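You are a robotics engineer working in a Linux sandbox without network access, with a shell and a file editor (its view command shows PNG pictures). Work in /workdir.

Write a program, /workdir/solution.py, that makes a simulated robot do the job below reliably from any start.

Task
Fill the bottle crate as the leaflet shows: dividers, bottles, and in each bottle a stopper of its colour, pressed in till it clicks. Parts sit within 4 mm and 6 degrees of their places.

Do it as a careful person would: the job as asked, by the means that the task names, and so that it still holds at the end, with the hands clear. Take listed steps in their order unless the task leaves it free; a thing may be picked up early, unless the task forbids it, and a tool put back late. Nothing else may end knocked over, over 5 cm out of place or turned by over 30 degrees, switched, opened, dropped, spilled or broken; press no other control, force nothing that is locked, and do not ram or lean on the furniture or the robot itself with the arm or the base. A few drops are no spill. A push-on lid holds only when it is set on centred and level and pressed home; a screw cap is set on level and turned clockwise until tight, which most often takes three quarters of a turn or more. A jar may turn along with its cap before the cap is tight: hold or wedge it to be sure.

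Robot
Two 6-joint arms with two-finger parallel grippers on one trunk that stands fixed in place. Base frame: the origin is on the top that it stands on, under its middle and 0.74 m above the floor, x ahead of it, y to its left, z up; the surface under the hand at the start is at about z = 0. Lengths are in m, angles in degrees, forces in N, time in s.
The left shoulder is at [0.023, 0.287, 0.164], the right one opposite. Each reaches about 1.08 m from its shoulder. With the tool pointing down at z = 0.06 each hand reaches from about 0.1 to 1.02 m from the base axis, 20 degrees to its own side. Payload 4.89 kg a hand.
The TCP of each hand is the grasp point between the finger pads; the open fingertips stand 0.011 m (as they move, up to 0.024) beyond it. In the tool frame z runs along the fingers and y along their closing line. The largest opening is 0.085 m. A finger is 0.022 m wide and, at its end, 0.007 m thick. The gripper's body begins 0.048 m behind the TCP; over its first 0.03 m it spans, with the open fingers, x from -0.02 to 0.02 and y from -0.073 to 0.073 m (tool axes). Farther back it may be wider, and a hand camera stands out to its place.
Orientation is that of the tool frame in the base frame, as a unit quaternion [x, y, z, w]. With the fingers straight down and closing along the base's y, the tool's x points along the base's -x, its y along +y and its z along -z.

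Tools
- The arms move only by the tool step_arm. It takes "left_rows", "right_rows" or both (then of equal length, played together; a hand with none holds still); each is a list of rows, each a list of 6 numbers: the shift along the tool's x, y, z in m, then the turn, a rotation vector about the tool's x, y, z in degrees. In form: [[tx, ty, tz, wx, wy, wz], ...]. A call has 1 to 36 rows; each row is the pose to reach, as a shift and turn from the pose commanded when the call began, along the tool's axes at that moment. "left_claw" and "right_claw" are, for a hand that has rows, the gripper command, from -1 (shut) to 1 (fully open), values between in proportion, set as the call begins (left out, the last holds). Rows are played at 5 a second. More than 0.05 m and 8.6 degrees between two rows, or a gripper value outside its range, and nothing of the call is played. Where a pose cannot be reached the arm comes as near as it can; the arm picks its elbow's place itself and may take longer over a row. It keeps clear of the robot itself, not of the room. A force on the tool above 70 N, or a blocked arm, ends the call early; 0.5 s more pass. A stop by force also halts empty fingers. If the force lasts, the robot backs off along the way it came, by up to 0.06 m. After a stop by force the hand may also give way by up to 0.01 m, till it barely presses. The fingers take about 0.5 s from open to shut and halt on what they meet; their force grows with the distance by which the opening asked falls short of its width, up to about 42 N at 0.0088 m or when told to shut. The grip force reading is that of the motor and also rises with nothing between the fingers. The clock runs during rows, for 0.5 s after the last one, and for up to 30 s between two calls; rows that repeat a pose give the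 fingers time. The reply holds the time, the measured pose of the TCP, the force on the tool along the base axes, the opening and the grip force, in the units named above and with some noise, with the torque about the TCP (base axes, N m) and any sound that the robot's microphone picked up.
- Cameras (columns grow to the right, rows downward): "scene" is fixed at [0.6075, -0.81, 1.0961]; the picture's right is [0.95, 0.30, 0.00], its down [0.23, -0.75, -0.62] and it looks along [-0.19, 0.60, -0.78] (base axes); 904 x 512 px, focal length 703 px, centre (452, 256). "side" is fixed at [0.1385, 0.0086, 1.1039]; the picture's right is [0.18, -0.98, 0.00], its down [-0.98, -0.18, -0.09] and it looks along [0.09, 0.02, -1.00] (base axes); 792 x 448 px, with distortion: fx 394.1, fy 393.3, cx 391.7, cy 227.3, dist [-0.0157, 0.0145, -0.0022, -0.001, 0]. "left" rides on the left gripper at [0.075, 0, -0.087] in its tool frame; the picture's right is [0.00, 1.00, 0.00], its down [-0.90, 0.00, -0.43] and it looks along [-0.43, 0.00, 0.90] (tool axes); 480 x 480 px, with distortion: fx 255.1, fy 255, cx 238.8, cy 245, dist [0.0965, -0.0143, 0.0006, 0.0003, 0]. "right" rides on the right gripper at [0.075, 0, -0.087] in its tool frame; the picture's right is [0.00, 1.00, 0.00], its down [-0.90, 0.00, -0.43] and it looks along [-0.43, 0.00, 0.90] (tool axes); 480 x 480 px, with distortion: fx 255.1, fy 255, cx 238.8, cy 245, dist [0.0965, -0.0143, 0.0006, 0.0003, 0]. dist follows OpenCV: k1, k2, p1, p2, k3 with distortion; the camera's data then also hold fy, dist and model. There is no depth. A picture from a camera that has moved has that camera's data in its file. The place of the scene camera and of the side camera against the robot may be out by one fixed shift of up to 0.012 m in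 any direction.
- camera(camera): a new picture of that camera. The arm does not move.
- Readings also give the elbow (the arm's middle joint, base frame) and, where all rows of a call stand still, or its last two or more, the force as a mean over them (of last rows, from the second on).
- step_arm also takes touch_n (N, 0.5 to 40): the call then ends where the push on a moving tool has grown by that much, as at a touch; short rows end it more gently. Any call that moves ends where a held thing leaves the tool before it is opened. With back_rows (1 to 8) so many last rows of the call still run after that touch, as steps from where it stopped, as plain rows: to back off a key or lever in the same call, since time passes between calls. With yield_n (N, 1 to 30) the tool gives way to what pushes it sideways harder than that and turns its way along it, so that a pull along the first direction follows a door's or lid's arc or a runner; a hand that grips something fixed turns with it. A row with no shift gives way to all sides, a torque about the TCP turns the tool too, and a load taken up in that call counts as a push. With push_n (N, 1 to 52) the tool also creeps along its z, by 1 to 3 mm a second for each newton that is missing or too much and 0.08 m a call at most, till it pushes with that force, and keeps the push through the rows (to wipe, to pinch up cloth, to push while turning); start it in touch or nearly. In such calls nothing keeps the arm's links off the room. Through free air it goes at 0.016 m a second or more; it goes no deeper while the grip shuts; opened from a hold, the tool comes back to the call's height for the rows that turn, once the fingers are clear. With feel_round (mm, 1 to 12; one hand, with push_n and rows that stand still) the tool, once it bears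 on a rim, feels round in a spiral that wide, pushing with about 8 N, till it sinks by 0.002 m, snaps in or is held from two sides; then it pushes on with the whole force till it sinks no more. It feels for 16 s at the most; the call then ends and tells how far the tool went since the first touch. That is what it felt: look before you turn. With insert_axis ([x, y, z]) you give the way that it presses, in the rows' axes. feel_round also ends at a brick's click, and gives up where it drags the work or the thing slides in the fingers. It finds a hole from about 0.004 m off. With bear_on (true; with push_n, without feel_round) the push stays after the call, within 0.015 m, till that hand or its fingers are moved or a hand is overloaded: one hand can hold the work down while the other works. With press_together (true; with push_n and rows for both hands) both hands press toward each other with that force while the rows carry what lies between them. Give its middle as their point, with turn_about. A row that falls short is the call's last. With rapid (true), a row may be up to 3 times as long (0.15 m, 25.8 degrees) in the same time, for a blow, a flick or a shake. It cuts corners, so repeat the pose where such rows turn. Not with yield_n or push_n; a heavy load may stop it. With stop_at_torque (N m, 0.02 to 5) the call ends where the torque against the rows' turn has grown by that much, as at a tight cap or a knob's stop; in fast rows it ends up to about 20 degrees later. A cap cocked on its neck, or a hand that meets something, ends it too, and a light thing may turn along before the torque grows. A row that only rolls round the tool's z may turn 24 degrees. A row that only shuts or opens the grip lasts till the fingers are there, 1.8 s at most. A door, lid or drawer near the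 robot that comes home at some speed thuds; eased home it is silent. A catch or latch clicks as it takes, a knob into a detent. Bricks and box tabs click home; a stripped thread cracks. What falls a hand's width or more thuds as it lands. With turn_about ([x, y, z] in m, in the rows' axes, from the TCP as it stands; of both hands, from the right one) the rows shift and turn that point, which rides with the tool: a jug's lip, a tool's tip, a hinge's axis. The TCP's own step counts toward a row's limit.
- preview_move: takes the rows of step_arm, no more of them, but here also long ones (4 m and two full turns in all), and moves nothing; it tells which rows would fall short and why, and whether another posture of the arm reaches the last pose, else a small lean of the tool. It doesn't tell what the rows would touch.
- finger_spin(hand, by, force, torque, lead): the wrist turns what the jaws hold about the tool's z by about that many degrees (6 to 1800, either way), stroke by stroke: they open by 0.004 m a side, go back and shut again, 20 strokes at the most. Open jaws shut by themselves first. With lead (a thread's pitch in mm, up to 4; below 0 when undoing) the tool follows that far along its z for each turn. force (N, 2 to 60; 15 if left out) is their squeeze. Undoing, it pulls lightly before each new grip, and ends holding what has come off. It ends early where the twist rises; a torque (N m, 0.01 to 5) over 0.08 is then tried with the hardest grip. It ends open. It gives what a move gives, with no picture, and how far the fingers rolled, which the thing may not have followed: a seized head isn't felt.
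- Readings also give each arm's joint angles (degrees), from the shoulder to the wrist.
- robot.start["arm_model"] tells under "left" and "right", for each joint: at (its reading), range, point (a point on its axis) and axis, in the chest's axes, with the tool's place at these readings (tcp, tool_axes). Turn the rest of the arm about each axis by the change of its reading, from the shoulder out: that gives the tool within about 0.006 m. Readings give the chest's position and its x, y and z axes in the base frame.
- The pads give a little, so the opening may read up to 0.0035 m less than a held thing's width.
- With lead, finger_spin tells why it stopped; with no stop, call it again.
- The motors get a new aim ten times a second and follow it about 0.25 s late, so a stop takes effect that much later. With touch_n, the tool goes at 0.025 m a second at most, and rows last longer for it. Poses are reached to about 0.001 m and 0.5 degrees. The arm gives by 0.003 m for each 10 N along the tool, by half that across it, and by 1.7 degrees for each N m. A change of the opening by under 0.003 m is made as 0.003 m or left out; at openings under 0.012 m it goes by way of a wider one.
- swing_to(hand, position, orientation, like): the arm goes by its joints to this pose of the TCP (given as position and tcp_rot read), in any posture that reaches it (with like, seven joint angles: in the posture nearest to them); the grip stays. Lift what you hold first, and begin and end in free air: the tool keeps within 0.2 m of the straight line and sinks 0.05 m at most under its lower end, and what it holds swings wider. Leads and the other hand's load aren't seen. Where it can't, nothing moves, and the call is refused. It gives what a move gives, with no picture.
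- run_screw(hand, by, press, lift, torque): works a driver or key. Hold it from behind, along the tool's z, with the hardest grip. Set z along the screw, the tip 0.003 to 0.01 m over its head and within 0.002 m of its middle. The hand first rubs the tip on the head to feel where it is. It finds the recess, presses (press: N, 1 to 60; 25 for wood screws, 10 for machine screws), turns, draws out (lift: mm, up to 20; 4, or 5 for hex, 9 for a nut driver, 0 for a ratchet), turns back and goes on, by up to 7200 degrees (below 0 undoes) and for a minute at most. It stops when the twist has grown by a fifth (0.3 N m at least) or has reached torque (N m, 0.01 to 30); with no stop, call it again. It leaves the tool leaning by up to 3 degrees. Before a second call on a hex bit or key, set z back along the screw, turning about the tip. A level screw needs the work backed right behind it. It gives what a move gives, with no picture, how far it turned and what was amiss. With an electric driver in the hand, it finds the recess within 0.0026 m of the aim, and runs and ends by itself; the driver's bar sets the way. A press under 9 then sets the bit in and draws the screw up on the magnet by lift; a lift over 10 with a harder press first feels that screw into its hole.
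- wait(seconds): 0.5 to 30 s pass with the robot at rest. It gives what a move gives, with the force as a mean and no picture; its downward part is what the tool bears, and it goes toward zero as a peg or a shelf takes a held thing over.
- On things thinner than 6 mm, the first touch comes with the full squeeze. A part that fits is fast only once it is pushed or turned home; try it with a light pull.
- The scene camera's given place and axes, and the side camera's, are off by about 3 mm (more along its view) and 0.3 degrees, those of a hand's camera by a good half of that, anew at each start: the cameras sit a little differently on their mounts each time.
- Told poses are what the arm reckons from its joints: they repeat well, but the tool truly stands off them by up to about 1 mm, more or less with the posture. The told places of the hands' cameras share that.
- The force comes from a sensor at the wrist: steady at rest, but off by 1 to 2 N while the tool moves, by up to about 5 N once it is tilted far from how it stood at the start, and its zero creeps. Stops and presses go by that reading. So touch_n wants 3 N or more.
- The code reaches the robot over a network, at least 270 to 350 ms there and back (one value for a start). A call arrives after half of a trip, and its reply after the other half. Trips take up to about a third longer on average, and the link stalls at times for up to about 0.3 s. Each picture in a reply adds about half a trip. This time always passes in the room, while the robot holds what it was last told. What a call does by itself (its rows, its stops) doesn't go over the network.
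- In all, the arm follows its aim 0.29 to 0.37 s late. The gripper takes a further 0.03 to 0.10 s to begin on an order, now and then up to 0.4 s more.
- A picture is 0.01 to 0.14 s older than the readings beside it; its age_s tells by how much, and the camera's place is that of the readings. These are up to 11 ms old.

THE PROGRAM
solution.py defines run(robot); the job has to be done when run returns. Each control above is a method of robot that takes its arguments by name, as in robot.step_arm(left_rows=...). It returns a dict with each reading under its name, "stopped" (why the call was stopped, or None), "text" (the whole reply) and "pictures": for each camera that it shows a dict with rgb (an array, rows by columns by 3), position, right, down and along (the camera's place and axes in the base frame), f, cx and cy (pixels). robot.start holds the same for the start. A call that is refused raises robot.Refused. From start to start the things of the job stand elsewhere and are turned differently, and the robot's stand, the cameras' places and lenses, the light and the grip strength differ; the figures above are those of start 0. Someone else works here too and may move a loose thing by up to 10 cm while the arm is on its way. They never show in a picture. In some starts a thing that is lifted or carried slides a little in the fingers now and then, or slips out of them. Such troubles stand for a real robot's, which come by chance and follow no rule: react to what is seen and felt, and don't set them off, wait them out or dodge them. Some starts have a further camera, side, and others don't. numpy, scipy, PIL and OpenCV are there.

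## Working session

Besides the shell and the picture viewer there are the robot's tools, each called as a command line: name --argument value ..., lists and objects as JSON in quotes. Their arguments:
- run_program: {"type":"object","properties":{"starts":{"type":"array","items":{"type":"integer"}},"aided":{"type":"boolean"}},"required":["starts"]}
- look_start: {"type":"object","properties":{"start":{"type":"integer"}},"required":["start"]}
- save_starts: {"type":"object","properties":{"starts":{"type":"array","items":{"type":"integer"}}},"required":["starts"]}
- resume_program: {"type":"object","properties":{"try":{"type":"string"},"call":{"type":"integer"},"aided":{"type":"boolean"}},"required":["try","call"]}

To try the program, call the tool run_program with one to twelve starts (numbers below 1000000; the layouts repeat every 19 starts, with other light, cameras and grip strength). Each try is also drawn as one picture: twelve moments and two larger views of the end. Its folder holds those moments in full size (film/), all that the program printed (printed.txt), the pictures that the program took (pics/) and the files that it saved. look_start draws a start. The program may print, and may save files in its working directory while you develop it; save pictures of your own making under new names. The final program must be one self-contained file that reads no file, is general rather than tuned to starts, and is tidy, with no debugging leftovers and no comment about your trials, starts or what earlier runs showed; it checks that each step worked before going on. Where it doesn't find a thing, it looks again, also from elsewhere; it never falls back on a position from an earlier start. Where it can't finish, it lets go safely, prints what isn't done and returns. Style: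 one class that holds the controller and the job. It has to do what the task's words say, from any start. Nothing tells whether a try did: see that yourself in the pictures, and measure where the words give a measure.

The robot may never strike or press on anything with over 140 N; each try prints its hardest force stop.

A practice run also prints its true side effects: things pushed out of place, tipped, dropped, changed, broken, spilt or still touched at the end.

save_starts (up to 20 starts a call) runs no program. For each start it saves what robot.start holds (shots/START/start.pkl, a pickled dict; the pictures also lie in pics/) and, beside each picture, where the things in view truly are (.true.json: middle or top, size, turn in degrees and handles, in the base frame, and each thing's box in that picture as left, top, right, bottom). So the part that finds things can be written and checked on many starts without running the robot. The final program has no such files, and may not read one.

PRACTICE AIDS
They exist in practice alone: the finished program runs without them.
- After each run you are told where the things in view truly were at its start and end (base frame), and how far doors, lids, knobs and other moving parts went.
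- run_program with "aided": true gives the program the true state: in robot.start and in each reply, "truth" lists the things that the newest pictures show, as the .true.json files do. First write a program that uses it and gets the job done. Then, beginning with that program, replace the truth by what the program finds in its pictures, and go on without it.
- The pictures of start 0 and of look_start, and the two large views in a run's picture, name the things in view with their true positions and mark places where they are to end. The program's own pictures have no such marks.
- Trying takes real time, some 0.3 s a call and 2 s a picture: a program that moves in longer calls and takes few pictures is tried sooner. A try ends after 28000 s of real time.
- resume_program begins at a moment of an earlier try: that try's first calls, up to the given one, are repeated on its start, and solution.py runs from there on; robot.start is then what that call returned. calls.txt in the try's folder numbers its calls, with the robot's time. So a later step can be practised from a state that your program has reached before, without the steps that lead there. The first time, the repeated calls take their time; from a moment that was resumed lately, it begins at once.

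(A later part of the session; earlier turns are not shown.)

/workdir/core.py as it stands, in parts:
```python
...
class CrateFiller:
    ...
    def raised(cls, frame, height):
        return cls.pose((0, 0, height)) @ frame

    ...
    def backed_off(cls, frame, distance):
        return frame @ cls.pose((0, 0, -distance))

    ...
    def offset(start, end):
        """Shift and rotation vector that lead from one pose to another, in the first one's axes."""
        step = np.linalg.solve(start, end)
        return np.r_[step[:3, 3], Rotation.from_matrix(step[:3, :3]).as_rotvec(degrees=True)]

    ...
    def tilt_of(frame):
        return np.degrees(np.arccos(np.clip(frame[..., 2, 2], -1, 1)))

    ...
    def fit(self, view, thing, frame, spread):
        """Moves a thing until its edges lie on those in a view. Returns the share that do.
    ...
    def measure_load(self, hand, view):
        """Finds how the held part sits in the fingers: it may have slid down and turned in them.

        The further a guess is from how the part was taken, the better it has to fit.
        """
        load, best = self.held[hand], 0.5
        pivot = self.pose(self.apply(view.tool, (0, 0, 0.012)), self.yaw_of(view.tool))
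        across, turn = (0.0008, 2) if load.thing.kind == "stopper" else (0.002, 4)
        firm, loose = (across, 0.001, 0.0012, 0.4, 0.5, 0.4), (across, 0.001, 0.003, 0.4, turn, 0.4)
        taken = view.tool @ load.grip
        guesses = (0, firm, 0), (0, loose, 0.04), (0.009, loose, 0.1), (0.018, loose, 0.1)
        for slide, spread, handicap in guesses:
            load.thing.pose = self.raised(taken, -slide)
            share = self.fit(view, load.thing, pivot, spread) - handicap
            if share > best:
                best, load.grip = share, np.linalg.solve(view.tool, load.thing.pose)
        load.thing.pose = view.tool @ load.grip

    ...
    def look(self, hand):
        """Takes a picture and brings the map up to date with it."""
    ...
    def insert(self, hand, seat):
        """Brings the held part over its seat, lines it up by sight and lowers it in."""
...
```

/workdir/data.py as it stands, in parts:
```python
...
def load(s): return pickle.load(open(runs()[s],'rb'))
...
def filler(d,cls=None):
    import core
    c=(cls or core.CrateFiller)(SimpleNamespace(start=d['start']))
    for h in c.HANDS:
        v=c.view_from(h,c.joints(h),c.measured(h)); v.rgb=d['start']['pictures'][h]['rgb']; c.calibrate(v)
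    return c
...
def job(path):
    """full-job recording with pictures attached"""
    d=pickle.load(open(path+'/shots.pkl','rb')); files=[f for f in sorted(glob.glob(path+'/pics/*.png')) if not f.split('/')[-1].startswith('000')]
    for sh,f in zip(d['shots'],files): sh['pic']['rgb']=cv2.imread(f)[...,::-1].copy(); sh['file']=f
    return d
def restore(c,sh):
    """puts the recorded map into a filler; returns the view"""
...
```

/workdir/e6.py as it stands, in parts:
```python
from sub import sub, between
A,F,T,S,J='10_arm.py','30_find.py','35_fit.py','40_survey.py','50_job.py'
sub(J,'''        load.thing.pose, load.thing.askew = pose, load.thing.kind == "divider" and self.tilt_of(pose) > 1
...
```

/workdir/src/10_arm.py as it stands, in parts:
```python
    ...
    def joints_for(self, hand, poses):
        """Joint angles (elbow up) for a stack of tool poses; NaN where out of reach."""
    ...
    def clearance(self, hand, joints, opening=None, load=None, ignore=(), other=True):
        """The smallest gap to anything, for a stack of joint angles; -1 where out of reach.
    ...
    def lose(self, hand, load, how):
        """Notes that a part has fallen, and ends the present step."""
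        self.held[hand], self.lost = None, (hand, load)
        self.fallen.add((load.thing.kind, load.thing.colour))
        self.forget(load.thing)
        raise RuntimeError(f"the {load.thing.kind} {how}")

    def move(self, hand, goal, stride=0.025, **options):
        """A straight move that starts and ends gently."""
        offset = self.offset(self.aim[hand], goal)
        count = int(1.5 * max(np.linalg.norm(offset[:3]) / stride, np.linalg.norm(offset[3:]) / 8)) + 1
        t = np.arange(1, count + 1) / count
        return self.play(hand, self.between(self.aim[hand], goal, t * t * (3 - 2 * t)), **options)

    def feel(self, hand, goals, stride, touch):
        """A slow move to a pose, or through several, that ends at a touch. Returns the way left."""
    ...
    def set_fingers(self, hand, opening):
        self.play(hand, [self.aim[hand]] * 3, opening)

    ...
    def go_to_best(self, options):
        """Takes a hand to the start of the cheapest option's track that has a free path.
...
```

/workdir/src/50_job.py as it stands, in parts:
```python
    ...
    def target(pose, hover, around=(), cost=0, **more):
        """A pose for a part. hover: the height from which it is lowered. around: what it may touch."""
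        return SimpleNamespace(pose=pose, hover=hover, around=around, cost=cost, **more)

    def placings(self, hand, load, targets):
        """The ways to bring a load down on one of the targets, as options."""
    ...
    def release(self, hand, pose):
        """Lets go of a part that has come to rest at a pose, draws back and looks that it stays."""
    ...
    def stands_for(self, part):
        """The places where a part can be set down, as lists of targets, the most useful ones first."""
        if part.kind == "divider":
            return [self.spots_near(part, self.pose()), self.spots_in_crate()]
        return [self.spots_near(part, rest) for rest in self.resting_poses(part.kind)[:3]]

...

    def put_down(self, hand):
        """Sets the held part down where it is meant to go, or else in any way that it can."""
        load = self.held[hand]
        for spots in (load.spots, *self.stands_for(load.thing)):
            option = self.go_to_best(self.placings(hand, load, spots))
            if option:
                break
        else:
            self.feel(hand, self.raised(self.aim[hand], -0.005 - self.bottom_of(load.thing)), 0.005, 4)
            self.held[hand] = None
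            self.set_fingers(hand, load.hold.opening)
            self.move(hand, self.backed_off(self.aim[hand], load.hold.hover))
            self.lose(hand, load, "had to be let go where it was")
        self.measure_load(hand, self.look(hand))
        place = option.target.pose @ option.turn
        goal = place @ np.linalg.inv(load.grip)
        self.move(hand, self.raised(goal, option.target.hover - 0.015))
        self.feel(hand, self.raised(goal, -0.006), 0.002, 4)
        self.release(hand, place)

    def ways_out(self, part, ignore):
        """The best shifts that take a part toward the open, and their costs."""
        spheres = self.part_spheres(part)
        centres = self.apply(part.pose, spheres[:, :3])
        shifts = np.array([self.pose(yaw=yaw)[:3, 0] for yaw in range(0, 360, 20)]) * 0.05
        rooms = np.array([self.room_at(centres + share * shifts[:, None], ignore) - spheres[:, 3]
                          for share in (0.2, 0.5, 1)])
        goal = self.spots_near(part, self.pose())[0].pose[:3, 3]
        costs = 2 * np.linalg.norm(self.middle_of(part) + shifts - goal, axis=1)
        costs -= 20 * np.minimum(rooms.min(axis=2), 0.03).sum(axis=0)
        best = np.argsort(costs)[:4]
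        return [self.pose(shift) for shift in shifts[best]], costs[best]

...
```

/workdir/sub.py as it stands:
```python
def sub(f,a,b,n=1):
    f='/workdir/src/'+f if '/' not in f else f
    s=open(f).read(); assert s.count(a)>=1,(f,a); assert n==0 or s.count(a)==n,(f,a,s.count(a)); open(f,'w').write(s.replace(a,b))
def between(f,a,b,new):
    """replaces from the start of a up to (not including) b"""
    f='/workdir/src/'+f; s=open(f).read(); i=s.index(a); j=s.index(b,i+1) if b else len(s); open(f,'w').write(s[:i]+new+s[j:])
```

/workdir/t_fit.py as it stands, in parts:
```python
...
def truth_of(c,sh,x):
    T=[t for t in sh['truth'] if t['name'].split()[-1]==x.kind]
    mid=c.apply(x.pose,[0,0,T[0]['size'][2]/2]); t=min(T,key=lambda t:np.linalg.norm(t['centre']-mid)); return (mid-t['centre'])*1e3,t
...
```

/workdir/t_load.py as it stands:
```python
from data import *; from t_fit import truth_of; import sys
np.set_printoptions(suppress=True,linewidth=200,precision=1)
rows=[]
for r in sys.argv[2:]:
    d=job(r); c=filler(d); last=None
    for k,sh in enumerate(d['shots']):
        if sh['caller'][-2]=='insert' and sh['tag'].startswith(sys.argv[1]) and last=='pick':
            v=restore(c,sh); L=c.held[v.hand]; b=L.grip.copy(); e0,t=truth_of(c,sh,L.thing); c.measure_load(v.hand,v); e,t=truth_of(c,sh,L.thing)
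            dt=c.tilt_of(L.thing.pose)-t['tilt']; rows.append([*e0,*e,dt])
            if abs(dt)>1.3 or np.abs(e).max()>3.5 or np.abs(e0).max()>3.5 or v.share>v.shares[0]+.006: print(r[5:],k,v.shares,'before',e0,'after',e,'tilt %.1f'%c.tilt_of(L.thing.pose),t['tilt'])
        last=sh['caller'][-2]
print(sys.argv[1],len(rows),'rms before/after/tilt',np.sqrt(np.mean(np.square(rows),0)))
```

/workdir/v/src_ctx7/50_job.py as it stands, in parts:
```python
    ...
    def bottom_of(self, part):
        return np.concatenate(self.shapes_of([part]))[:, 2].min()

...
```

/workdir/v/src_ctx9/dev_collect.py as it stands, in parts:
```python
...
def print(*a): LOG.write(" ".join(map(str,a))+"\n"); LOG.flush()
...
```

View /workdir/v/a.png

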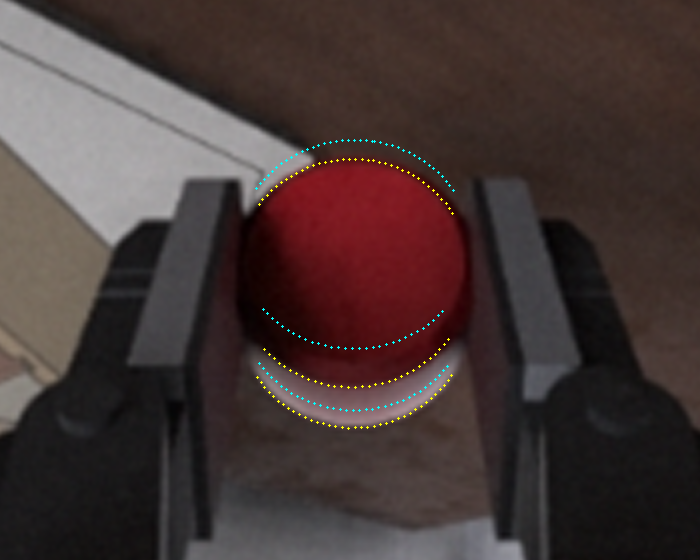

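```bash
cd /workdir && export OMP_NUM_THREADS=1; sed -n '/def arm_spheres/,/spheres = np.concatenate(\[body, tool\]/p' src/10_arm.py | tail -52; cat src/*.py > /dev/null; cat src/[0-8]*.py > core.py; python3 t_load.py stopper runs/023_start2[0-4] 2>&1 | cut -c1-200
```

```text
        local = self.gripper_spheres(opening)
        if load is not None:
            carried = self.part_spheres(load.thing)
            local = np.r_[local, np.c_[self.apply(load.grip, carried[:, :3]), carried[:, 3]]]
        centres = local[:, :3] @ poses[:, :3, :3].transpose(0, 2, 1) + poses[:, None, :3, 3]
        tool = np.dstack([centres, np.broadcast_to(local[:, 3], centres.shape[:2])])
        return np.concatenate(body, axis=1), tool, links

    def arm_extent(self, hand):
        body, tool, _ = self.arm_spheres(hand, self.joints(hand), self.opening(hand))
        spheres = np.r_[body[0], tool[0]]
        return np.max(spheres[:, :2] + spheres[:, 3:], axis=0)

    @staticmethod
    def gap_to_link(spheres, start, end, radius):
        """For each posture the smallest gap between its spheres and a link."""
        along = (end - start)[:, None]
        rel = spheres[..., :3] - start[:, None]
        share = np.clip(np.sum(rel * along, -1) / np.sum(along ** 2, -1), 0, 1)
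        gaps = np.linalg.norm(rel - share[..., None] * along, axis=-1) - spheres[..., 3]
        return gaps.min(axis=1) - radius

    def room_at(self, points, ignore=()):
        """The distance from each point to the nearest thing."""
        solids = self.fixed_solids()
        for thing in self.things:
            if thing not in ignore:
                solids += self.solids_of(thing)
        return self.gap_to(points, solids)

    @staticmethod
    def gap_to(points, solids):
        """The distance from each point to the nearest of some rounded boxes."""
        room = np.full(points.shape[:-1], np.inf)
        for frame, half, radius in solids:
            outside = np.maximum(np.abs((points - frame[:3, 3]) @ frame[:3, :3]) - half, 0)
            room = np.minimum(room, np.sqrt(np.einsum("...k,...k->...", outside, outside)) - radius)
        return room

    def clearance(self, hand, joints, opening=None, load=None, ignore=(), other=True):
        """The smallest gap to anything, for a stack of joint angles; -1 where out of reach.

        other: True for the other arm as it stands, its joint angles, or None for its foot alone.
        """
        joints = np.reshape(joints, (-1, 6))
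        result = np.full(len(joints), -1.0)
        usable = ~np.isnan(joints[:, 0])
        if not usable.any():
            return result
        opening = self.opening(hand) if opening is None else opening
        body, tool, links = self.arm_spheres(hand, joints[usable], opening, load)
        spheres = np.concatenate([body, tool], axis=1)
Traceback (most recent call last):
  File "/workdir/t_load.py", line 10, in <module>
    if abs(dt)>1.3 or np.abs(e).max()>3.5 or np.abs(e0).max()>3.5 or v.share>v.shares[0]+.006: print(r[5:],k,v.shares,'before',e0,'after',e,'tilt %.1f'%c.tilt_of(L.thing.pose),t['tilt'])
                                                                                                             ^^^^^^^^
AttributeError: 'types.SimpleNamespace' object has no attribute 'shares'
```

```bash
cd /workdir && export OMP_NUM_THREADS=1; cat > t_load2.py <<'EOF'
from data import *; from t_fit import truth_of; import sys,glob
np.set_printoptions(suppress=True,linewidth=200,precision=1)
rows=[]
for r in sys.argv[2:]:
    d=job(r); c=filler(d); last=None
    for k,sh in enumerate(d['shots']):
        if sh['caller'][-2]=='insert' and sh['tag'].startswith(sys.argv[1]) and last=='pick' and sh['truth']:
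            v=restore(c,sh); L=c.held[v.hand]; b=L.grip.copy()
            try: e0,t=truth_of(c,sh,L.thing)
            except Exception: continue
            log=[]; fit=type(c).fit
            def spy(view,thing,*a):
                s=fit(c,view,thing,*a); e,_=truth_of(c,sh,thing); log.append(f"{s:.2f} dz{e[2]:.1f} t{c.tilt_of(thing.pose):.0f}"); return s
            c.fit=spy
            c.measure_load(v.hand,v); e,t=truth_of(c,sh,L.thing)
            dt=c.tilt_of(L.thing.pose)-t['tilt']; rows.append([*e0,*e,dt])
            if abs(dt)>2.5 or np.abs(e).max()>3 or np.abs(e0).max()>3.5: print(r[5:],k,'lean %.0f'%(180-c.tilt_of(v.tool)),log,'before',e0,'after',e,'tilt %.1f'%c.tilt_of(L.thing.pose),t['tilt'])
        last=sh['caller'][-2]
print(sys.argv[1],len(rows),'rms before/after/tilt',np.sqrt(np.mean(np.square(rows),0)))
EOF
time python3 t_load2.py stopper runs/018_start* runs/023_start* 2>&1 | cut -c1-220
```

```text
018_start12 52 lean 15 ['0.89 dz-0.5 t0', '0.89 dz-0.7 t1', '0.90 dz-1.1 t0', '0.39 dz-17.4 t2'] before [-1.3 -3.3  1. ] after [-1.5 -3.5 -0.5] tilt 0.2 0
018_start13 45 lean 0 ['0.93 dz-0.4 t0', '0.93 dz-0.7 t0', '0.93 dz-1.1 t0', '0.45 dz-18.5 t3'] before [-3.3 -4.   1.8] after [-2.8 -3.2 -0.4] tilt 0.2 0
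018_start13 48 lean 0 ['0.79 dz0.2 t0', '0.78 dz0.2 t0', '0.78 dz-0.2 t0', '0.37 dz-19.3 t1'] before [-3.6 -2.9  0.8] after [-3.1 -2.5  0.2] tilt 0.3 0
023_start20 43 lean 15 ['0.81 dz0.2 t1', '0.86 dz-0.6 t1', '0.88 dz-1.2 t1', '0.43 dz-17.4 t2'] before [-0.6  2.7  2. ] after [-0.8  3.1 -0.6] tilt 0.6 1
023_start20 46 lean 0 ['0.88 dz-1.7 t1', '0.90 dz-2.1 t1', '0.91 dz-2.3 t1', '0.52 dz-19.8 t0'] before [-0.4  3.3 -0. ] after [-0.4  3.2 -1.7] tilt 0.6 0
023_start21 49 lean 30 ['0.70 dz1.0 t0', '0.83 dz9.0 t1', '0.66 dz0.1 t1', '0.46 dz-14.6 t4'] before [ 0.7 -1.9  0.1] after [ 2.1 -1.1  9. ] tilt 0.9 6
023_start24 54 lean 45 ['0.67 dz0.9 t0', '0.81 dz3.4 t3', '0.76 dz-6.9 t1', '0.44 dz-18.4 t2'] before [ 0.8  1.3 -0.7] after [-0.  -0.4  3.4] tilt 2.6 14
stopper 109 rms before/after/tilt [1.4 1.5 0.9 1.4 1.5 1.4 1.4]
real	0m28.877s
user	0m28.513s
sys	0m0.244s
```

```bash
cd /workdir && export OMP_NUM_THREADS=1; cat > /tmp/ed.py <<'EOF'
import sys; sys.path.insert(0,'/workdir')
from sub import *
sub('35_fit.py','''            if share > best:
                best, load.grip''','''            risen = (load.thing.pose @ np.linalg.solve(taken, pivot) - pivot)[2, 3]
            if share > best and risen < 0.0025:
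                best, load.grip''')
EOF
python3 /tmp/ed.py; cat src/[0-8]*.py > core.py; python3 t_load2.py stopper runs/018_start* runs/023_start* 2>&1 | cut -c1-220 | tail -4
sed -i 's/(0.0008, 2) if load.thing.kind == "stopper"/(0.0008, 5) if load.thing.kind == "stopper"/' core.py;  python3 t_load2.py stopper runs/018_start* runs/023_start* 2>&1 | cut -c1-220
```

```text
023_start20 46 lean 0 ['0.88 dz-1.7 t1', '0.90 dz-2.1 t1', '0.91 dz-2.3 t1', '0.52 dz-19.8 t0'] before [-0.4  3.3 -0. ] after [-0.4  3.2 -1.7] tilt 0.6 0
023_start21 49 lean 30 ['0.70 dz1.0 t0', '0.83 dz9.0 t1', '0.66 dz0.1 t1', '0.46 dz-14.6 t4'] before [ 0.7 -1.9  0.1] after [ 0.7 -2.5  1. ] tilt 0.2 6
023_start24 54 lean 45 ['0.67 dz0.9 t0', '0.81 dz3.4 t3', '0.76 dz-6.9 t1', '0.44 dz-18.4 t2'] before [ 0.8  1.3 -0.7] after [0.3 0.8 0.9] tilt 0.5 14
stopper 109 rms before/after/tilt [1.4 1.5 0.9 1.4 1.5 1.1 1.6]
018_start12 52 lean 15 ['0.89 dz-0.5 t0', '0.88 dz-0.5 t1', '0.90 dz-1.1 t0', '0.44 dz-17.4 t10'] before [-1.3 -3.3  1. ] after [-1.5 -3.5 -0.5] tilt 0.2 0
018_start13 45 lean 0 ['0.93 dz-0.4 t0', '0.93 dz-0.6 t0', '0.92 dz-1.0 t0', '0.46 dz-17.6 t8'] before [-3.3 -4.   1.8] after [-2.8 -3.2 -0.4] tilt 0.2 0
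018_start13 48 lean 0 ['0.79 dz0.2 t0', '0.79 dz0.2 t0', '0.78 dz-0.4 t0', '0.37 dz-20.5 t4'] before [-3.6 -2.9  0.8] after [-3.1 -2.5  0.2] tilt 0.3 0
018_start15 39 lean 0 ['0.80 dz-1.3 t0', '0.90 dz-1.6 t3', '0.75 dz-2.8 t8', '0.49 dz-19.9 t5'] before [2.  1.5 0.6] after [ 2.   1.3 -1.6] tilt 2.5 0
023_start20 43 lean 15 ['0.81 dz0.2 t1', '0.86 dz-0.4 t1', '0.87 dz-1.0 t1', '0.44 dz-17.3 t2'] before [-0.6  2.7  2. ] after [-0.7  3.  -0.4] tilt 0.8 1
023_start20 46 lean 0 ['0.88 dz-1.7 t1', '0.90 dz-1.9 t1', '0.90 dz-2.3 t1', '0.51 dz-20.6 t3'] before [-0.4  3.3 -0. ] after [-0.4  3.2 -1.7] tilt 0.6 0
023_start21 49 lean 30 ['0.70 dz1.0 t0', '0.77 dz7.3 t6', '0.64 dz-0.1 t3', '0.37 dz-13.7 t10'] before [ 0.7 -1.9  0.1] after [ 0.7 -2.5  1. ] tilt 0.2 6
023_start22 32 lean 0 ['0.78 dz-0.7 t1', '0.89 dz-1.1 t3', '0.59 dz-3.2 t8', '0.45 dz-17.2 t4'] before [-0.7  0.2 -0.4] after [-0.3  0.5 -1.1] tilt 2.6 0
023_start24 54 lean 45 ['0.67 dz0.9 t0', '0.81 dz3.2 t3', '0.76 dz-6.8 t1', '0.64 dz-12.7 t11'] before [ 0.8  1.3 -0.7] after [0.3 0.8 0.9] tilt 0.5 14
stopper 109 rms before/after/tilt [1.4 1.5 0.9 1.4 1.5 1.1 1.6]
```

```bash
cd /workdir && export OMP_NUM_THREADS=1; cat > /tmp/ed.py <<'EOF'
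import sys; sys.path.insert(0,'/workdir')
from sub import *
between('50_job.py','    def put_down(self, hand):','    def ways_out(','''    def goal_for(self, option, place):
        """The tool's pose that brings the held part, as it now sits in the fingers, to a place.

        None if that is far from what the option was planned for, or if the arm has no room for it.
        """
        load = self.held[option.hand]
        goal = place @ np.linalg.inv(load.grip)
        track = [self.raised(goal, height) for height in np.linspace(option.target.hover, 0, 4)]
        gaps = self.clearance(option.hand, self.joints_for(option.hand, track), load.hold.opening, load,
                              option.ignore, other=None)
        shift = self.offset(option.track[-1], goal)
        return goal if np.linalg.norm(shift[:3]) < 0.012 and gaps.min() > 0 else None

    def put_down(self, hand):
        """Sets the held part down where it is meant to go, or else in any way that it can."""
        load = self.held[hand]
        for spots, _ in itertools.product((load.spots, *self.stands_for(load.thing)), range(2)):
            option = self.go_to_best(self.placings(hand, load, spots))
            if option is None:
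                continue
            self.measure_load(hand, self.look(hand))
            place = option.target.pose @ option.turn
            goal = self.goal_for(option, place)
            if goal is not None:
                self.move(hand, self.raised(goal, option.target.hover - 0.015))
                self.feel(hand, self.raised(goal, -0.006), 0.002, 4)
                return self.release(hand, place)
        self.feel(hand, self.raised(self.aim[hand], -0.005 - self.bottom_of(load.thing)), 0.005, 4)
        self.held[hand] = None
        self.set_fingers(hand, load.hold.opening)
        self.move(hand, self.backed_off(self.aim[hand], load.hold.hover))
        self.lose(hand, load, "had to be let go where it was")

''')
sub('50_job.py','''        goal = place @ np.linalg.inv(load.grip)
        if np.linalg.norm(self.offset(option.track[-1], goal)[:3]) > 0.012:
            load.tries += 1
''','''        goal = self.goal_for(option, place)
        if goal is None:
            load.tries += 1
''')
EOF
python3 /tmp/ed.py; time ./fk 2>&1 | tail -25 | cut -c1-200
```

```text
0 t 622.0 cpu 13 survey pics 0 mingap 0.015 put_down 0 []
1 t 651.8 cpu 14 survey pics 0 mingap 0.007 put_down 0 []
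2 t 621.0 cpu 13 survey pics 0 mingap 0.011 put_down 0 []
3 t 636.0 cpu 19 survey pics 0 mingap -0.009 put_down 1 []
4 t 591.8 cpu 13 survey pics 0 mingap 0.015 put_down 0 []
5 t 604.8 cpu 11 survey pics 0 mingap 0.005 put_down 0 []
6 t 588.8 cpu 12 survey pics 0 mingap 0.012 put_down 0 []
7 t 598.0 cpu 12 survey pics 0 mingap -0.016 put_down 0 []
8 t 611.0 cpu 14 survey pics 0 mingap 0.014 put_down 0 []
9 t 593.4 cpu 13 survey pics 0 mingap 0.014 put_down 0 []
10 t 609.6 cpu 12 survey pics 0 mingap -0.010 put_down 0 []
11 t 600.0 cpu 13 survey pics 0 mingap 0.012 put_down 0 []
12 t 594.0 cpu 12 survey pics 0 mingap 0.014 put_down 0 []
13 t 606.8 cpu 13 survey pics 0 mingap 0.011 put_down 0 []
14 t 623.2 cpu 13 survey pics 0 mingap 0.012 put_down 0 []
15 t 591.6 cpu 13 survey pics 0 mingap -0.020 put_down 0 []
16 t 597.4 cpu 12 survey pics 0 mingap 0.014 put_down 0 []
17 t 612.6 cpu 14 survey pics 0 mingap 0.012 put_down 0 []
18 t 597.6 cpu 13 survey pics 0 mingap 0.014 put_down 0 []
real	2m11.547s
user	4m14.567s
sys	0m1.318s
```

```bash
cd /workdir && ./mk real && cat sumup
```

```text
#!/bin/bash
# usage: ./sumup RUN
for d in $(ls -d runs/$1_start* | sort -V); do f=$d/log.txt; [ -f $f ] || f=$d/printed.txt
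echo "== ${d#runs/} snaps $(grep -c 'heard: snap' $f) thuds $(grep -c -i 'thud' $f) leant $(grep -c leant $f) puts $(grep -c put_down $f) $(grep -E '^END' $f) $(grep -E 'filled|Not done' $f | cut -c1-90)"
grep -E "Trying|CRASH|withdrawn" $f | sed 's/Trying again: /   /' | cut -c1-130 | uniq -c; done
```

run_program --starts '[29,30,31,32,33,34,35,36,37,38]' --aided true

```text
start 29: the program ran to its end; ended at 686 s after 320 calls; force stops 0; side effects: none; picture: runs/027_start29/film.png
truly, at the start (base frame, m): slotted divider middle [0.563, -0.244, 0.044], turned 13.0 degrees; slotted divider middle [0.576, -0.298, 0.044], turned 13.0 degrees; cream liqueur bottle middle [0.229, -0.024, 0.075], turned 110.0 degrees; cream liqueur bottle middle [0.382, 0.252, 0.075], turned 94.0 degrees; red liqueur bottle middle [0.228, 0.247, 0.075], turned -38.0 degrees; red liqueur bottle middle [0.499, 0.069, 0.075], turned -14.0 degrees; green liqueur bottle middle [0.254, 0.332, 0.075], turned 105.0 degrees; green liqueur bottle middle [0.337, 0.056, 0.075], turned -89.0 degrees; cream stopper middle [0.449, -0.283, 0.015], turned -73.0 degrees; cream stopper middle [0.21, -0.387, 0.015], turned -159.0 degrees; red stopper middle [0.462, -0.376, 0.015], turned -59.0 degrees; red stopper middle [0.485, -0.053, 0.015], turned 162.0 degrees; green stopper middle [0.328, -0.531, 0.015], turned -14.0 degrees; green stopper middle [0.229, -0.197, 0.015], turned -29.0 degrees; leaflet middle [0.658, 0.058, 0.133], turned -87.0 degrees; divider rack middle [0.57, -0.271, 0.013], turned 13.0 degrees
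truly, at the end (base frame, m): slotted divider middle [0.358, -0.141, 0.04], turned 0.0 degrees; slotted divider middle [0.358, -0.08, 0.04], turned 0.0 degrees; cream liqueur bottle middle [0.39, -0.047, 0.083], turned 89.0 degrees; cream liqueur bottle middle [0.328, -0.049, 0.083], turned 80.0 degrees; red liqueur bottle middle [0.328, -0.112, 0.083], turned -71.0 degrees; red liqueur bottle middle [0.39, -0.112, 0.083], turned -64.0 degrees; green liqueur bottle middle [0.326, -0.174, 0.083], turned 63.0 degrees; green liqueur bottle middle [0.39, -0.174, 0.083], turned -115.0 degrees; cream stopper middle [0.39, -0.047, 0.159], turned -9.0 degrees; cream stopper middle [0.328, -0.049, 0.159], turned -129.0 degrees; red stopper middle [0.39, -0.112, 0.159], turned -38.0 degrees; red stopper middle [0.328, -0.112, 0.159], turned 93.0 degrees; green stopper middle [0.326, -0.174, 0.159], turned 85.0 degrees; green stopper middle [0.39, -0.174, 0.159], turned -40.0 degrees; bottle crate middle [0.358, -0.11, 0.035], turned -90.0 degrees; stopper block middle [0.314, -0.385, 0.01], turned -90.0 degrees

start 30: the program ran to its end; ended at 677 s after 323 calls; force stops 0; side effects: none; picture: runs/027_start30/film.png
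truly, at the start (base frame, m): slotted divider middle [0.565, -0.188, 0.044], turned -12.0 degrees; slotted divider middle [0.554, -0.243, 0.044], turned -12.0 degrees; cream liqueur bottle middle [0.447, 0.284, 0.075], turned 38.0 degrees; cream liqueur bottle middle [0.513, 0.066, 0.075], turned 7.0 degrees; red liqueur bottle middle [0.143, 0.133, 0.075], turned 86.0 degrees; red liqueur bottle middle [0.359, 0.197, 0.075], turned 36.0 degrees; green liqueur bottle middle [0.255, 0.25, 0.075], turned -46.0 degrees; green liqueur bottle middle [0.381, 0.383, 0.075], turned 115.0 degrees; cream stopper middle [0.203, -0.07, 0.015], turned 29.0 degrees; cream stopper middle [0.444, -0.207, 0.015], turned 24.0 degrees; red stopper middle [0.182, -0.162, 0.015], turned -48.0 degrees; red stopper middle [0.49, -0.418, 0.015], turned -81.0 degrees; green stopper middle [0.189, -0.338, 0.015], turned -101.0 degrees; green stopper middle [0.554, -0.364, 0.015], turned -123.0 degrees; leaflet middle [0.673, 0.105, 0.133], turned -91.0 degrees; bottle crate middle [0.36, -0.01, 0.035], turned -90.0 degrees
truly, at the end (base frame, m): slotted divider middle [0.358, 0.022, 0.04], turned 0.0 degrees; slotted divider middle [0.358, -0.041, 0.04], turned 0.0 degrees; cream liqueur bottle middle [0.329, 0.053, 0.083], turned 37.0 degrees; cream liqueur bottle middle [0.389, 0.052, 0.083], turned 9.0 degrees; red liqueur bottle middle [0.389, -0.01, 0.083], turned 20.0 degrees; red liqueur bottle middle [0.327, -0.009, 0.083], turned 21.0 degrees; green liqueur bottle middle [0.39, -0.072, 0.083], turned -86.0 degrees; green liqueur bottle middle [0.327, -0.071, 0.083], turned 102.0 degrees; cream stopper middle [0.389, 0.052, 0.159], turned 16.0 degrees; cream stopper middle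 [0.329, 0.053, 0.159], turned 68.0 degrees; red stopper middle [0.327, -0.009, 0.159], turned -38.0 degrees; red stopper middle [0.389, -0.01, 0.159], turned -34.0 degrees; green stopper middle [0.327, -0.071, 0.159], turned -45.0 degrees; green stopper middle [0.39, -0.072, 0.159], turned -93.0 degrees; bottle crate middle [0.358, -0.01, 0.035], turned -90.0 degrees

start 31: the program ran to its end; ended at 661 s after 322 calls; force stops 0; side effects: none; picture: runs/027_start31/film.png
truly, at the start (base frame, m): slotted divider middle [0.505, -0.197, 0.044], turned 0.0 degrees; slotted divider middle [0.505, -0.253, 0.044], turned 0.0 degrees; cream liqueur bottle middle [0.197, 0.047, 0.075], turned 99.0 degrees; cream liqueur bottle middle [0.497, 0.161, 0.075], turned 148.0 degrees; red liqueur bottle middle [0.374, 0.245, 0.075], turned -8.0 degrees; red liqueur bottle middle [0.524, -0.124, 0.075], turned -141.0 degrees; green liqueur bottle middle [0.385, 0.38, 0.075], turned -18.0 degrees; green liqueur bottle middle [0.32, 0.159, 0.075], turned 117.0 degrees; cream stopper middle [0.215, -0.035, 0.015], turned -14.0 degrees; cream stopper middle [0.649, -0.242, 0.015], turned 12.0 degrees; red stopper middle [0.121, -0.158, 0.015], turned 54.0 degrees; red stopper middle [0.551, -0.318, 0.015], turned 14.0 degrees; green stopper middle [0.225, -0.12, 0.015], turned 41.0 degrees; green stopper middle [0.147, -0.338, 0.015], turned 33.0 degrees; leaflet middle [0.668, 0.14, 0.133], turned -88.0 degrees; divider rack middle [0.505, -0.225, 0.013], turned 0.0 degrees
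truly, at the end (base frame, m): slotted divider middle [0.357, -0.042, 0.04], turned 0.0 degrees; slotted divider middle [0.357, 0.02, 0.04], turned 0.0 degrees; cream liqueur bottle middle [0.389, 0.052, 0.083], turned 89.0 degrees; cream liqueur bottle middle [0.328, 0.05, 0.083], turned 147.0 degrees; red liqueur bottle middle [0.327, -0.011, 0.083], turned -26.0 degrees; red liqueur bottle middle [0.388, -0.011, 0.083], turned -167.0 degrees; green liqueur bottle middle [0.326, -0.074, 0.083], turned -94.0 degrees; green liqueur bottle middle [0.388, -0.072, 0.083], turned 88.0 degrees; cream stopper middle [0.328, 0.05, 0.159], turned -10.0 degrees; cream stopper middle [0.389, 0.052, 0.159], turned 7.0 degrees; red stopper middle [0.388, -0.011, 0.159], turned 79.0 degrees; red stopper middle [0.327, -0.011, 0.159], turned 19.0 degrees; green stopper middle [0.388, -0.072, 0.159], turned -1.0 degrees; green stopper middle [0.326, -0.074, 0.159], turned -98.0 degrees; bottle crate middle [0.357, -0.011, 0.035], turned -90.0 degrees

start 32: the program ran to its end; ended at 650 s after 325 calls; force stops 0; side effects: none; picture: runs/027_start32/film.png
truly, at the start (base frame, m): slotted divider middle [0.565, -0.182, 0.044], turned 8.0 degrees; slotted divider middle [0.573, -0.238, 0.044], turned 8.0 degrees; cream liqueur bottle middle [0.19, 0.062, 0.075], turned -122.0 degrees; cream liqueur bottle middle [0.127, 0.176, 0.075], turned -72.0 degrees; red liqueur bottle middle [0.246, 0.343, 0.075], turned 44.0 degrees; red liqueur bottle middle [0.497, 0.219, 0.075], turned -93.0 degrees; green liqueur bottle middle [0.403, 0.143, 0.075], turned -31.0 degrees; green liqueur bottle middle [0.486, 0.428, 0.075], turned -68.0 degrees;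 cream stopper middle [0.443, -0.418, 0.015], turned -138.0 degrees; cream stopper middle [0.222, -0.07, 0.015], turned 164.0 degrees; red stopper middle [0.474, -0.286, 0.015], turned -111.0 degrees; red stopper middle [0.264, -0.177, 0.013], turned -110.0 degrees; green stopper middle [0.116, -0.127, 0.015], turned 145.0 degrees; green stopper middle [0.393, -0.165, 0.015], turned 152.0 degrees; leaflet middle [0.655, 0.116, 0.133], turned -92.0 degrees; bottle crate middle [0.36, -0.01, 0.035], turned -90.0 degrees
truly, at the end (base frame, m): slotted divider middle [0.359, -0.042, 0.04], turned 0.0 degrees; slotted divider middle [0.358, 0.021, 0.04], turned 0.0 degrees; cream liqueur bottle middle [0.39, 0.051, 0.083], turned -146.0 degrees; cream liqueur bottle middle [0.327, 0.051, 0.083], turned -92.0 degrees; red liqueur bottle middle [0.328, -0.012, 0.083], turned 13.0 degrees; red liqueur bottle middle [0.389, -0.01, 0.083], turned -82.0 degrees; green liqueur bottle middle [0.389, -0.073, 0.083], turned -30.0 degrees; green liqueur bottle middle [0.33, -0.072, 0.083], turned -131.0 degrees; cream stopper middle [0.327, 0.051, 0.159], turned -90.0 degrees; cream stopper middle [0.39, 0.051, 0.159], turned -118.0 degrees; red stopper middle [0.389, -0.01, 0.159], turned -55.0 degrees; red stopper middle [0.328, -0.012, 0.159], turned -116.0 degrees; green stopper middle [0.389, -0.073, 0.159], turned 166.0 degrees; green stopper middle [0.33, -0.072, 0.159], turned 94.0 degrees; bottle crate middle [0.358, -0.01, 0.035], turned -90.0 degrees

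start 33: the program ran to its end; ended at 766 s after 373 calls; force stops 0; side effects: none; picture: runs/027_start33/film.png
truly, at the start (base frame, m): slotted divider middle [0.505, -0.247, 0.044], turned 0.0 degrees; slotted divider middle [0.505, -0.303, 0.044], turned 0.0 degrees; cream liqueur bottle middle [0.217, -0.04, 0.075], turned 138.0 degrees; cream liqueur bottle middle [0.46, 0.14, 0.075], turned -40.0 degrees; red liqueur bottle middle [0.338, 0.164, 0.075], turned 61.0 degrees; red liqueur bottle middle [0.454, 0.253, 0.075], turned 121.0 degrees; green liqueur bottle middle [0.476, -0.016, 0.075], turned 12.0 degrees; green liqueur bottle middle [0.158, 0.139, 0.075], turned -25.0 degrees; cream stopper middle [0.129, -0.304, 0.015], turned 121.0 degrees; cream stopper middle [0.478, -0.407, 0.015], turned -107.0 degrees; red stopper middle [0.396, -0.211, 0.015], turned -136.0 degrees; red stopper middle [0.403, -0.357, 0.015], turned 160.0 degrees; green stopper middle [0.722, -0.227, 0.015], turned -13.0 degrees; green stopper middle [0.202, -0.223, 0.015], turned 91.0 degrees; leaflet middle [0.644, 0.025, 0.133], turned -91.0 degrees; divider rack middle [0.505, -0.275, 0.013], turned 0.0 degrees
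truly, at the end (base frame, m): slotted divider middle [0.359, -0.029, 0.04], turned 0.0 degrees; slotted divider middle [0.359, -0.091, 0.04], turned 0.0 degrees; cream liqueur bottle middle [0.389, 0.002, 0.083], turned 131.0 degrees; cream liqueur bottle middle [0.328, 0.002, 0.083], turned -43.0 degrees; red liqueur bottle middle [0.391, -0.059, 0.083], turned 78.0 degrees; red liqueur bottle middle [0.328, -0.059, 0.083], turned 102.0 degrees; green liqueur bottle middle [0.391, -0.121, 0.083], turned 8.0 degrees; green liqueur bottle middle [0.33, -0.121, 0.083], turned -56.0 degrees; cream stopper middle [0.328, 0.002, 0.159], turned 121.0 degrees; cream stopper middle [0.389, 0.002, 0.159], turned -74.0 degrees; red stopper middle [0.328, -0.059, 0.159], turned 12.0 degrees; red stopper middle [0.391, -0.059, 0.159], turned -142.0 degrees; green stopper middle [0.33, -0.121, 0.159], turned -21.0 degrees; green stopper middle [0.391, -0.121, 0.159], turned 129.0 degrees; bottle crate middle [0.359, -0.06, 0.035], turned -90.0 degrees; stopper block middle [0.314, -0.335, 0.01], turned -90.0 degrees

start 34: the program ran to its end; ended at 659 s after 317 calls; force stops 0; side effects: none; picture: runs/027_start34/film.png
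truly, at the start (base frame, m): slotted divider middle [0.594, -0.219, 0.044], turned -11.0 degrees; slotted divider middle [0.584, -0.274, 0.044], turned -11.0 degrees; cream liqueur bottle middle [0.24, -0.008, 0.075], turned 159.0 degrees; cream liqueur bottle middle [0.232, 0.269, 0.075], turned -163.0 degrees; red liqueur bottle middle [0.366, 0.175, 0.075], turned 2.0 degrees; red liqueur bottle middle [0.452, 0.209, 0.075], turned -156.0 degrees; green liqueur bottle middle [0.423, 0.046, 0.075], turned -169.0 degrees; green liqueur bottle middle [0.192, -0.095, 0.075], turned 15.0 degrees; cream stopper middle [0.468, -0.479, 0.015], turned 121.0 degrees; cream stopper middle [0.482, -0.269, 0.015], turned -97.0 degrees; red stopper middle [0.419, -0.337, 0.015], turned 52.0 degrees; red stopper middle [0.225, -0.209, 0.015], turned 162.0 degrees; green stopper middle [0.494, -0.077, 0.015], turned -69.0 degrees; green stopper middle [0.163, -0.341, 0.015], turned -140.0 degrees; leaflet middle [0.636, 0.071, 0.133], turned -88.0 degrees; divider rack middle [0.589, -0.246, 0.013], turned -11.0 degrees
truly, at the end (base frame, m): slotted divider middle [0.358, -0.079, 0.04], turned 0.0 degrees; slotted divider middle [0.357, -0.141, 0.04], turned 0.0 degrees; cream liqueur bottle middle [0.388, -0.047, 0.083], turned 172.0 degrees; cream liqueur bottle middle [0.328, -0.048, 0.083], turned 154.0 degrees; red liqueur bottle middle [0.389, -0.109, 0.083], turned -3.0 degrees; red liqueur bottle middle [0.327, -0.11, 0.083], turned 157.0 degrees; green liqueur bottle middle [0.327, -0.171, 0.083], turned 173.0 degrees; green liqueur bottle middle [0.388, -0.171, 0.083], turned 37.0 degrees; cream stopper middle [0.328, -0.048, 0.159], turned 146.0 degrees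; cream stopper middle [0.388, -0.047, 0.159], turned -74.0 degrees; red stopper middle [0.389, -0.109, 0.159], turned 104.0 degrees; red stopper middle [0.327, -0.11, 0.159], turned -174.0 degrees; green stopper middle [0.388, -0.171, 0.159], turned -51.0 degrees; green stopper middle [0.327, -0.171, 0.159], turned -43.0 degrees; bottle crate middle [0.357, -0.11, 0.035], turned -90.0 degrees

start 35: the program ran to its end; ended at 733 s after 356 calls; force stops 0; side effects: none; picture: runs/027_start35/film.png
truly, at the start (base frame, m): slotted divider middle [0.468, -0.188, 0.044], turned -14.0 degrees; slotted divider middle [0.454, -0.242, 0.044], turned -14.0 degrees; cream liqueur bottle middle [0.229, 0.034, 0.075], turned 104.0 degrees; cream liqueur bottle middle [0.436, 0.27, 0.075], turned 7.0 degrees; red liqueur bottle middle [0.411, 0.376, 0.075], turned 179.0 degrees; red liqueur bottle middle [0.495, 0.112, 0.075], turned -127.0 degrees; green liqueur bottle middle [0.523, 0.374, 0.075], turned -53.0 degrees; green liqueur bottle middle [0.127, 0.08, 0.075], turned 168.0 degrees; cream stopper middle [0.324, -0.161, 0.015], turned 79.0 degrees; cream stopper middle [0.44, -0.44, 0.015], turned 26.0 degrees; red stopper middle [0.198, -0.064, 0.015], turned 101.0 degrees; red stopper middle [0.119, -0.251, 0.015], turned -15.0 degrees; green stopper middle [0.412, -0.334, 0.015], turned -99.0 degrees; green stopper middle [0.589, -0.178, 0.015], turned -178.0 degrees; leaflet middle [0.658, 0.096, 0.133], turned -91.0 degrees; divider rack middle [0.461, -0.215, 0.013], turned -14.0 degrees
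truly, at the end (base frame, m): slotted divider middle [0.364, 0.022, 0.04], turned -180.0 degrees; slotted divider middle [0.364, -0.04, 0.04], turned 0.0 degrees; cream liqueur bottle middle [0.396, 0.054, 0.083], turned 123.0 degrees; cream liqueur bottle middle [0.332, 0.053, 0.083], turned -24.0 degrees; red liqueur bottle middle [0.333, -0.009, 0.083], turned 124.0 degrees; red liqueur bottle middle [0.394, -0.008, 0.083], turned -114.0 degrees; green liqueur bottle middle [0.333, -0.071, 0.083], turned -108.0 degrees; green liqueur bottle middle [0.396, -0.072, 0.083], turned -178.0 degrees; cream stopper middle [0.332, 0.053, 0.159], turned 131.0 degrees; cream stopper middle [0.396, 0.054, 0.159], turned -147.0 degrees; red stopper middle [0.394, -0.008, 0.159], turned 93.0 degrees; red stopper middle [0.333, -0.009, 0.159], turned 33.0 degrees; green stopper middle [0.396, -0.072, 0.159], turned -53.0 degrees; green stopper middle [0.333, -0.071, 0.159], turned 117.0 degrees; bottle crate middle [0.364, -0.009, 0.035], turned -90.0 degrees; divider rack middle [0.461, -0.215, 0.013], turned -15.0 degrees

start 36: the program ran to its end; ended at 859 s after 421 calls; force stops 0; side effects: none; picture: runs/027_start36/film.png
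truly, at the start (base frame, m): slotted divider middle [0.48, -0.128, 0.044], turned 3.0 degrees; slotted divider middle [0.483, -0.184, 0.044], turned 3.0 degrees; cream liqueur bottle middle [0.185, 0.179, 0.075], turned 88.0 degrees; cream liqueur bottle middle [0.424, 0.271, 0.075], turned 89.0 degrees; red liqueur bottle middle [0.381, 0.434, 0.075], turned -75.0 degrees; red liqueur bottle middle [0.472, 0.372, 0.075], turned -94.0 degrees; green liqueur bottle middle [0.433, 0.546, 0.075], turned 149.0 degrees; green liqueur bottle middle [0.214, 0.314, 0.075], turned -179.0 degrees; cream stopper middle [0.298, -0.317, 0.015], turned 176.0 degrees; cream stopper middle [0.469, 0.016, 0.015], turned 131.0 degrees; red stopper middle [0.19, -0.14, 0.015], turned -63.0 degrees; red stopper middle [0.089, -0.243, 0.015], turned -1.0 degrees; green stopper middle [0.217, -0.061, 0.015], turned -4.0 degrees; green stopper middle [0.15, -0.245, 0.015], turned 101.0 degrees; leaflet middle [0.648, 0.177, 0.133], turned -96.0 degrees; divider rack middle [0.481, -0.156, 0.013], turned 3.0 degrees
truly, at the end (base frame, m): slotted divider middle [0.358, 0.058, 0.04], turned 0.0 degrees; slotted divider middle [0.359, 0.121, 0.04], turned 0.0 degrees; cream liqueur bottle middle [0.389, 0.152, 0.083], turned 100.0 degrees; cream liqueur bottle middle [0.329, 0.15, 0.083], turned 62.0 degrees; red liqueur bottle middle [0.325, 0.091, 0.083], turned 39.0 degrees; red liqueur bottle middle [0.389, 0.089, 0.083], turned -166.0 degrees; green liqueur bottle middle [0.387, 0.027, 0.083], turned 67.0 degrees; green liqueur bottle middle [0.325, 0.029, 0.083], turned 127.0 degrees; cream stopper middle [0.329, 0.15, 0.159], turned -18.0 degrees; cream stopper middle [0.389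, 0.152, 0.159], turned 136.0 degrees; red stopper middle [0.389, 0.089, 0.159], turned -73.0 degrees; red stopper middle [0.325, 0.091, 0.159], turned 25.0 degrees; green stopper middle [0.387, 0.027, 0.159], turned 34.0 degrees; green stopper middle [0.325, 0.029, 0.159], turned 130.0 degrees; bottle crate middle [0.358, 0.09, 0.035], turned -90.0 degrees; stopper block middle [0.314, -0.185, 0.01], turned -90.0 degrees

start 37: the program ran to its end; ended at 669 s after 311 calls; force stops 0; side effects: none; picture: runs/027_start37/film.png
truly, at the start (base frame, m): slotted divider middle [0.522, -0.279, 0.044], turned -8.0 degrees; slotted divider middle [0.513, -0.334, 0.044], turned -8.0 degrees; cream liqueur bottle middle [0.505, -0.045, 0.075], turned -49.0 degrees; cream liqueur bottle middle [0.345, 0.142, 0.075], turned 18.0 degrees; red liqueur bottle middle [0.435, 0.309, 0.075], turned -28.0 degrees; red liqueur bottle middle [0.459, 0.057, 0.075], turned 159.0 degrees; green liqueur bottle middle [0.482, -0.164, 0.075], turned -163.0 degrees; green liqueur bottle middle [0.222, 0.07, 0.075], turned -19.0 degrees; cream stopper middle [0.656, -0.304, 0.015], turned -143.0 degrees; cream stopper middle [0.206, -0.044, 0.015], turned 92.0 degrees; red stopper middle [0.387, -0.526, 0.015], turned 69.0 degrees; red stopper middle [0.185, -0.244, 0.015], turned 121.0 degrees; green stopper middle [0.44, -0.449, 0.015], turned -69.0 degrees; green stopper middle [0.106, -0.27, 0.015], turned 137.0 degrees; leaflet middle [0.667, 0.028, 0.133], turned -90.0 degrees; divider rack middle [0.517, -0.307, 0.013], turned -8.0 degrees
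truly, at the end (base frame, m): slotted divider middle [0.358, -0.142, 0.04], turned 0.0 degrees; slotted divider middle [0.358, -0.08, 0.04], turned 0.0 degrees; cream liqueur bottle middle [0.389, -0.048, 0.083], turned -62.0 degrees; cream liqueur bottle middle [0.329, -0.048, 0.083], turned 3.0 degrees; red liqueur bottle middle [0.327, -0.111, 0.083], turned -87.0 degrees; red liqueur bottle middle [0.389, -0.112, 0.083], turned 166.0 degrees; green liqueur bottle middle [0.389, -0.173, 0.083], turned -171.0 degrees; green liqueur bottle middle [0.326, -0.173, 0.083], turned -39.0 degrees; cream stopper middle [0.329, -0.048, 0.159], turned 120.0 degrees; cream stopper middle [0.389, -0.048, 0.159], turned 86.0 degrees; red stopper middle [0.327, -0.111, 0.159], turned -171.0 degrees; red stopper middle [0.389, -0.112, 0.159], turned 167.0 degrees; green stopper middle [0.389, -0.173, 0.159], turned -16.0 degrees; green stopper middle [0.326, -0.173, 0.159], turned 147.0 degrees; bottle crate middle [0.358, -0.111, 0.035], turned -90.0 degrees

start 38: the program ran to its end; ended at 680 s after 323 calls; force stops 0; side effects: none; picture: runs/027_start38/film.png
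truly, at the start (base frame, m): slotted divider middle [0.569, -0.204, 0.044], turned -28.0 degrees; slotted divider middle [0.543, -0.254, 0.044], turned -28.0 degrees; cream liqueur bottle middle [0.354, 0.149, 0.075], turned -31.0 degrees; cream liqueur bottle middle [0.482, 0.241, 0.075], turned -45.0 degrees; red liqueur bottle middle [0.185, 0.103, 0.075], turned 0.0 degrees; red liqueur bottle middle [0.518, -0.087, 0.075], turned 8.0 degrees; green liqueur bottle middle [0.096, 0.117, 0.075], turned 156.0 degrees; green liqueur bottle middle [0.196, 0.394, 0.075], turned 75.0 degrees; cream stopper middle [0.161, -0.057, 0.015], turned 79.0 degrees; cream stopper middle [0.157, -0.165, 0.015], turned -65.0 degrees; red stopper middle [0.362, -0.148, 0.015], turned -15.0 degrees; red stopper middle [0.28, -0.414, 0.013], turned 177.0 degrees; green stopper middle [0.434, -0.353, 0.015], turned -148.0 degrees; green stopper middle [0.136, -0.109, 0.015], turned -95.0 degrees; leaflet middle [0.674, 0.11, 0.133], turned -90.0 degrees; divider rack middle [0.556, -0.229, 0.013], turned -28.0 degrees
truly, at the end (base frame, m): slotted divider middle [0.358, -0.042, 0.04], turned 0.0 degrees; slotted divider middle [0.358, 0.021, 0.04], turned 0.0 degrees; cream liqueur bottle middle [0.389, 0.051, 0.083], turned -42.0 degrees; cream liqueur bottle middle [0.326, 0.05, 0.083], turned -80.0 degrees; red liqueur bottle middle [0.389, -0.011, 0.083], turned 47.0 degrees; red liqueur bottle middle [0.328, -0.012, 0.083], turned 11.0 degrees; green liqueur bottle middle [0.39, -0.073, 0.083], turned 107.0 degrees; green liqueur bottle middle [0.326, -0.073, 0.083], turned 44.0 degrees; cream stopper middle [0.389, 0.051, 0.159], turned 62.0 degrees; cream stopper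 middle [0.326, 0.05, 0.159], turned -18.0 degrees; red stopper middle [0.389, -0.011, 0.159], turned 16.0 degrees; red stopper middle [0.328, -0.012, 0.159], turned -58.0 degrees; green stopper middle [0.39, -0.073, 0.159], turned -103.0 degrees; green stopper middle [0.326, -0.073, 0.159], turned -136.0 degrees; bottle crate middle [0.358, -0.011, 0.035], turned -90.0 degrees
```

```bash
cd /workdir; ./sumup 027; grep -h "hardest press" runs/027_start*/log.txt | wc -l; for s in 33 35 36; do ./story runs/027_start$s "" 600 | cut -c1-260; done
```

```text
== 027_start29 snaps 6 thuds 0 leant 0 puts 0 END t 685.6 cpu 49 The crate is filled.
== 027_start30 snaps 6 thuds 0 leant 0 puts 0 END t 676.1 cpu 49 The crate is filled.
== 027_start31 snaps 6 thuds 0 leant 0 puts 0 END t 660.1 cpu 51 The crate is filled.
      1    the stopper does not show where it should be.
== 027_start32 snaps 6 thuds 0 leant 0 puts 0 END t 649.7 cpu 50 The crate is filled.
== 027_start33 snaps 6 thuds 0 leant 0 puts 0 END t 765.4 cpu 55 The crate is filled.
      1    the left arm did not get where it was sent: None.
      1    the fingers did not close on the stopper.
      1    the stopper does not show where it should be.
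      3    no stopper can be reached.
== 027_start34 snaps 6 thuds 0 leant 0 puts 0 END t 658.7 cpu 47 The crate is filled.
== 027_start35 snaps 6 thuds 0 leant 0 puts 1 END t 733.1 cpu 65 The crate is filled.
      1    the stopper does not show where it should be.
      3    the bottle does not show where it should be.
== 027_start36 snaps 6 thuds 0 leant 0 puts 3 END t 858.6 cpu 68 The crate is filled.
      1    the bottle slipped out of the fingers.
      1    the stopper does not show where it should be.
      3    the bottle does not show where it should be.
== 027_start37 snaps 6 thuds 0 leant 0 puts 0 END t 668.7 cpu 46 The crate is filled.
== 027_start38 snaps 6 thuds 0 leant 0 puts 0 END t 679.3 cpu 47 The crate is filled.
0
stopper cream:  !left arm did not get where it was sent: None. Pls15 ins press => True
stopper red:  Pls15 !fingers did not close on the stopper. Pls15 !stopper does not show. DRAG !no stopper can be reached. DRAG !no stopper can be reached. DRAG !no stopper can be reached. Pls17 ins press => True
END t 765.4 cpu 55
stopper cream:  Prs0 !stopper does not show. Prs0 Pls32 ins !bottle does not show. ins !bottle does not show. ins !bottle does not show. put Pls32 Pls0 ins press => True
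END t 733.1 cpu 65
bottle red:  Plb15 ins !bottle slipped. Plb30 put Plb20 put Plb15 ins => True
stopper cream:  Pls0 !stopper does not show. Pls15 ins press => True
stopper cream:  Pls32 ins !bottle does not show. ins !bottle does not show. ins !bottle does not show. put Prs0 ins press => True
END t 858.6 cpu 68
```

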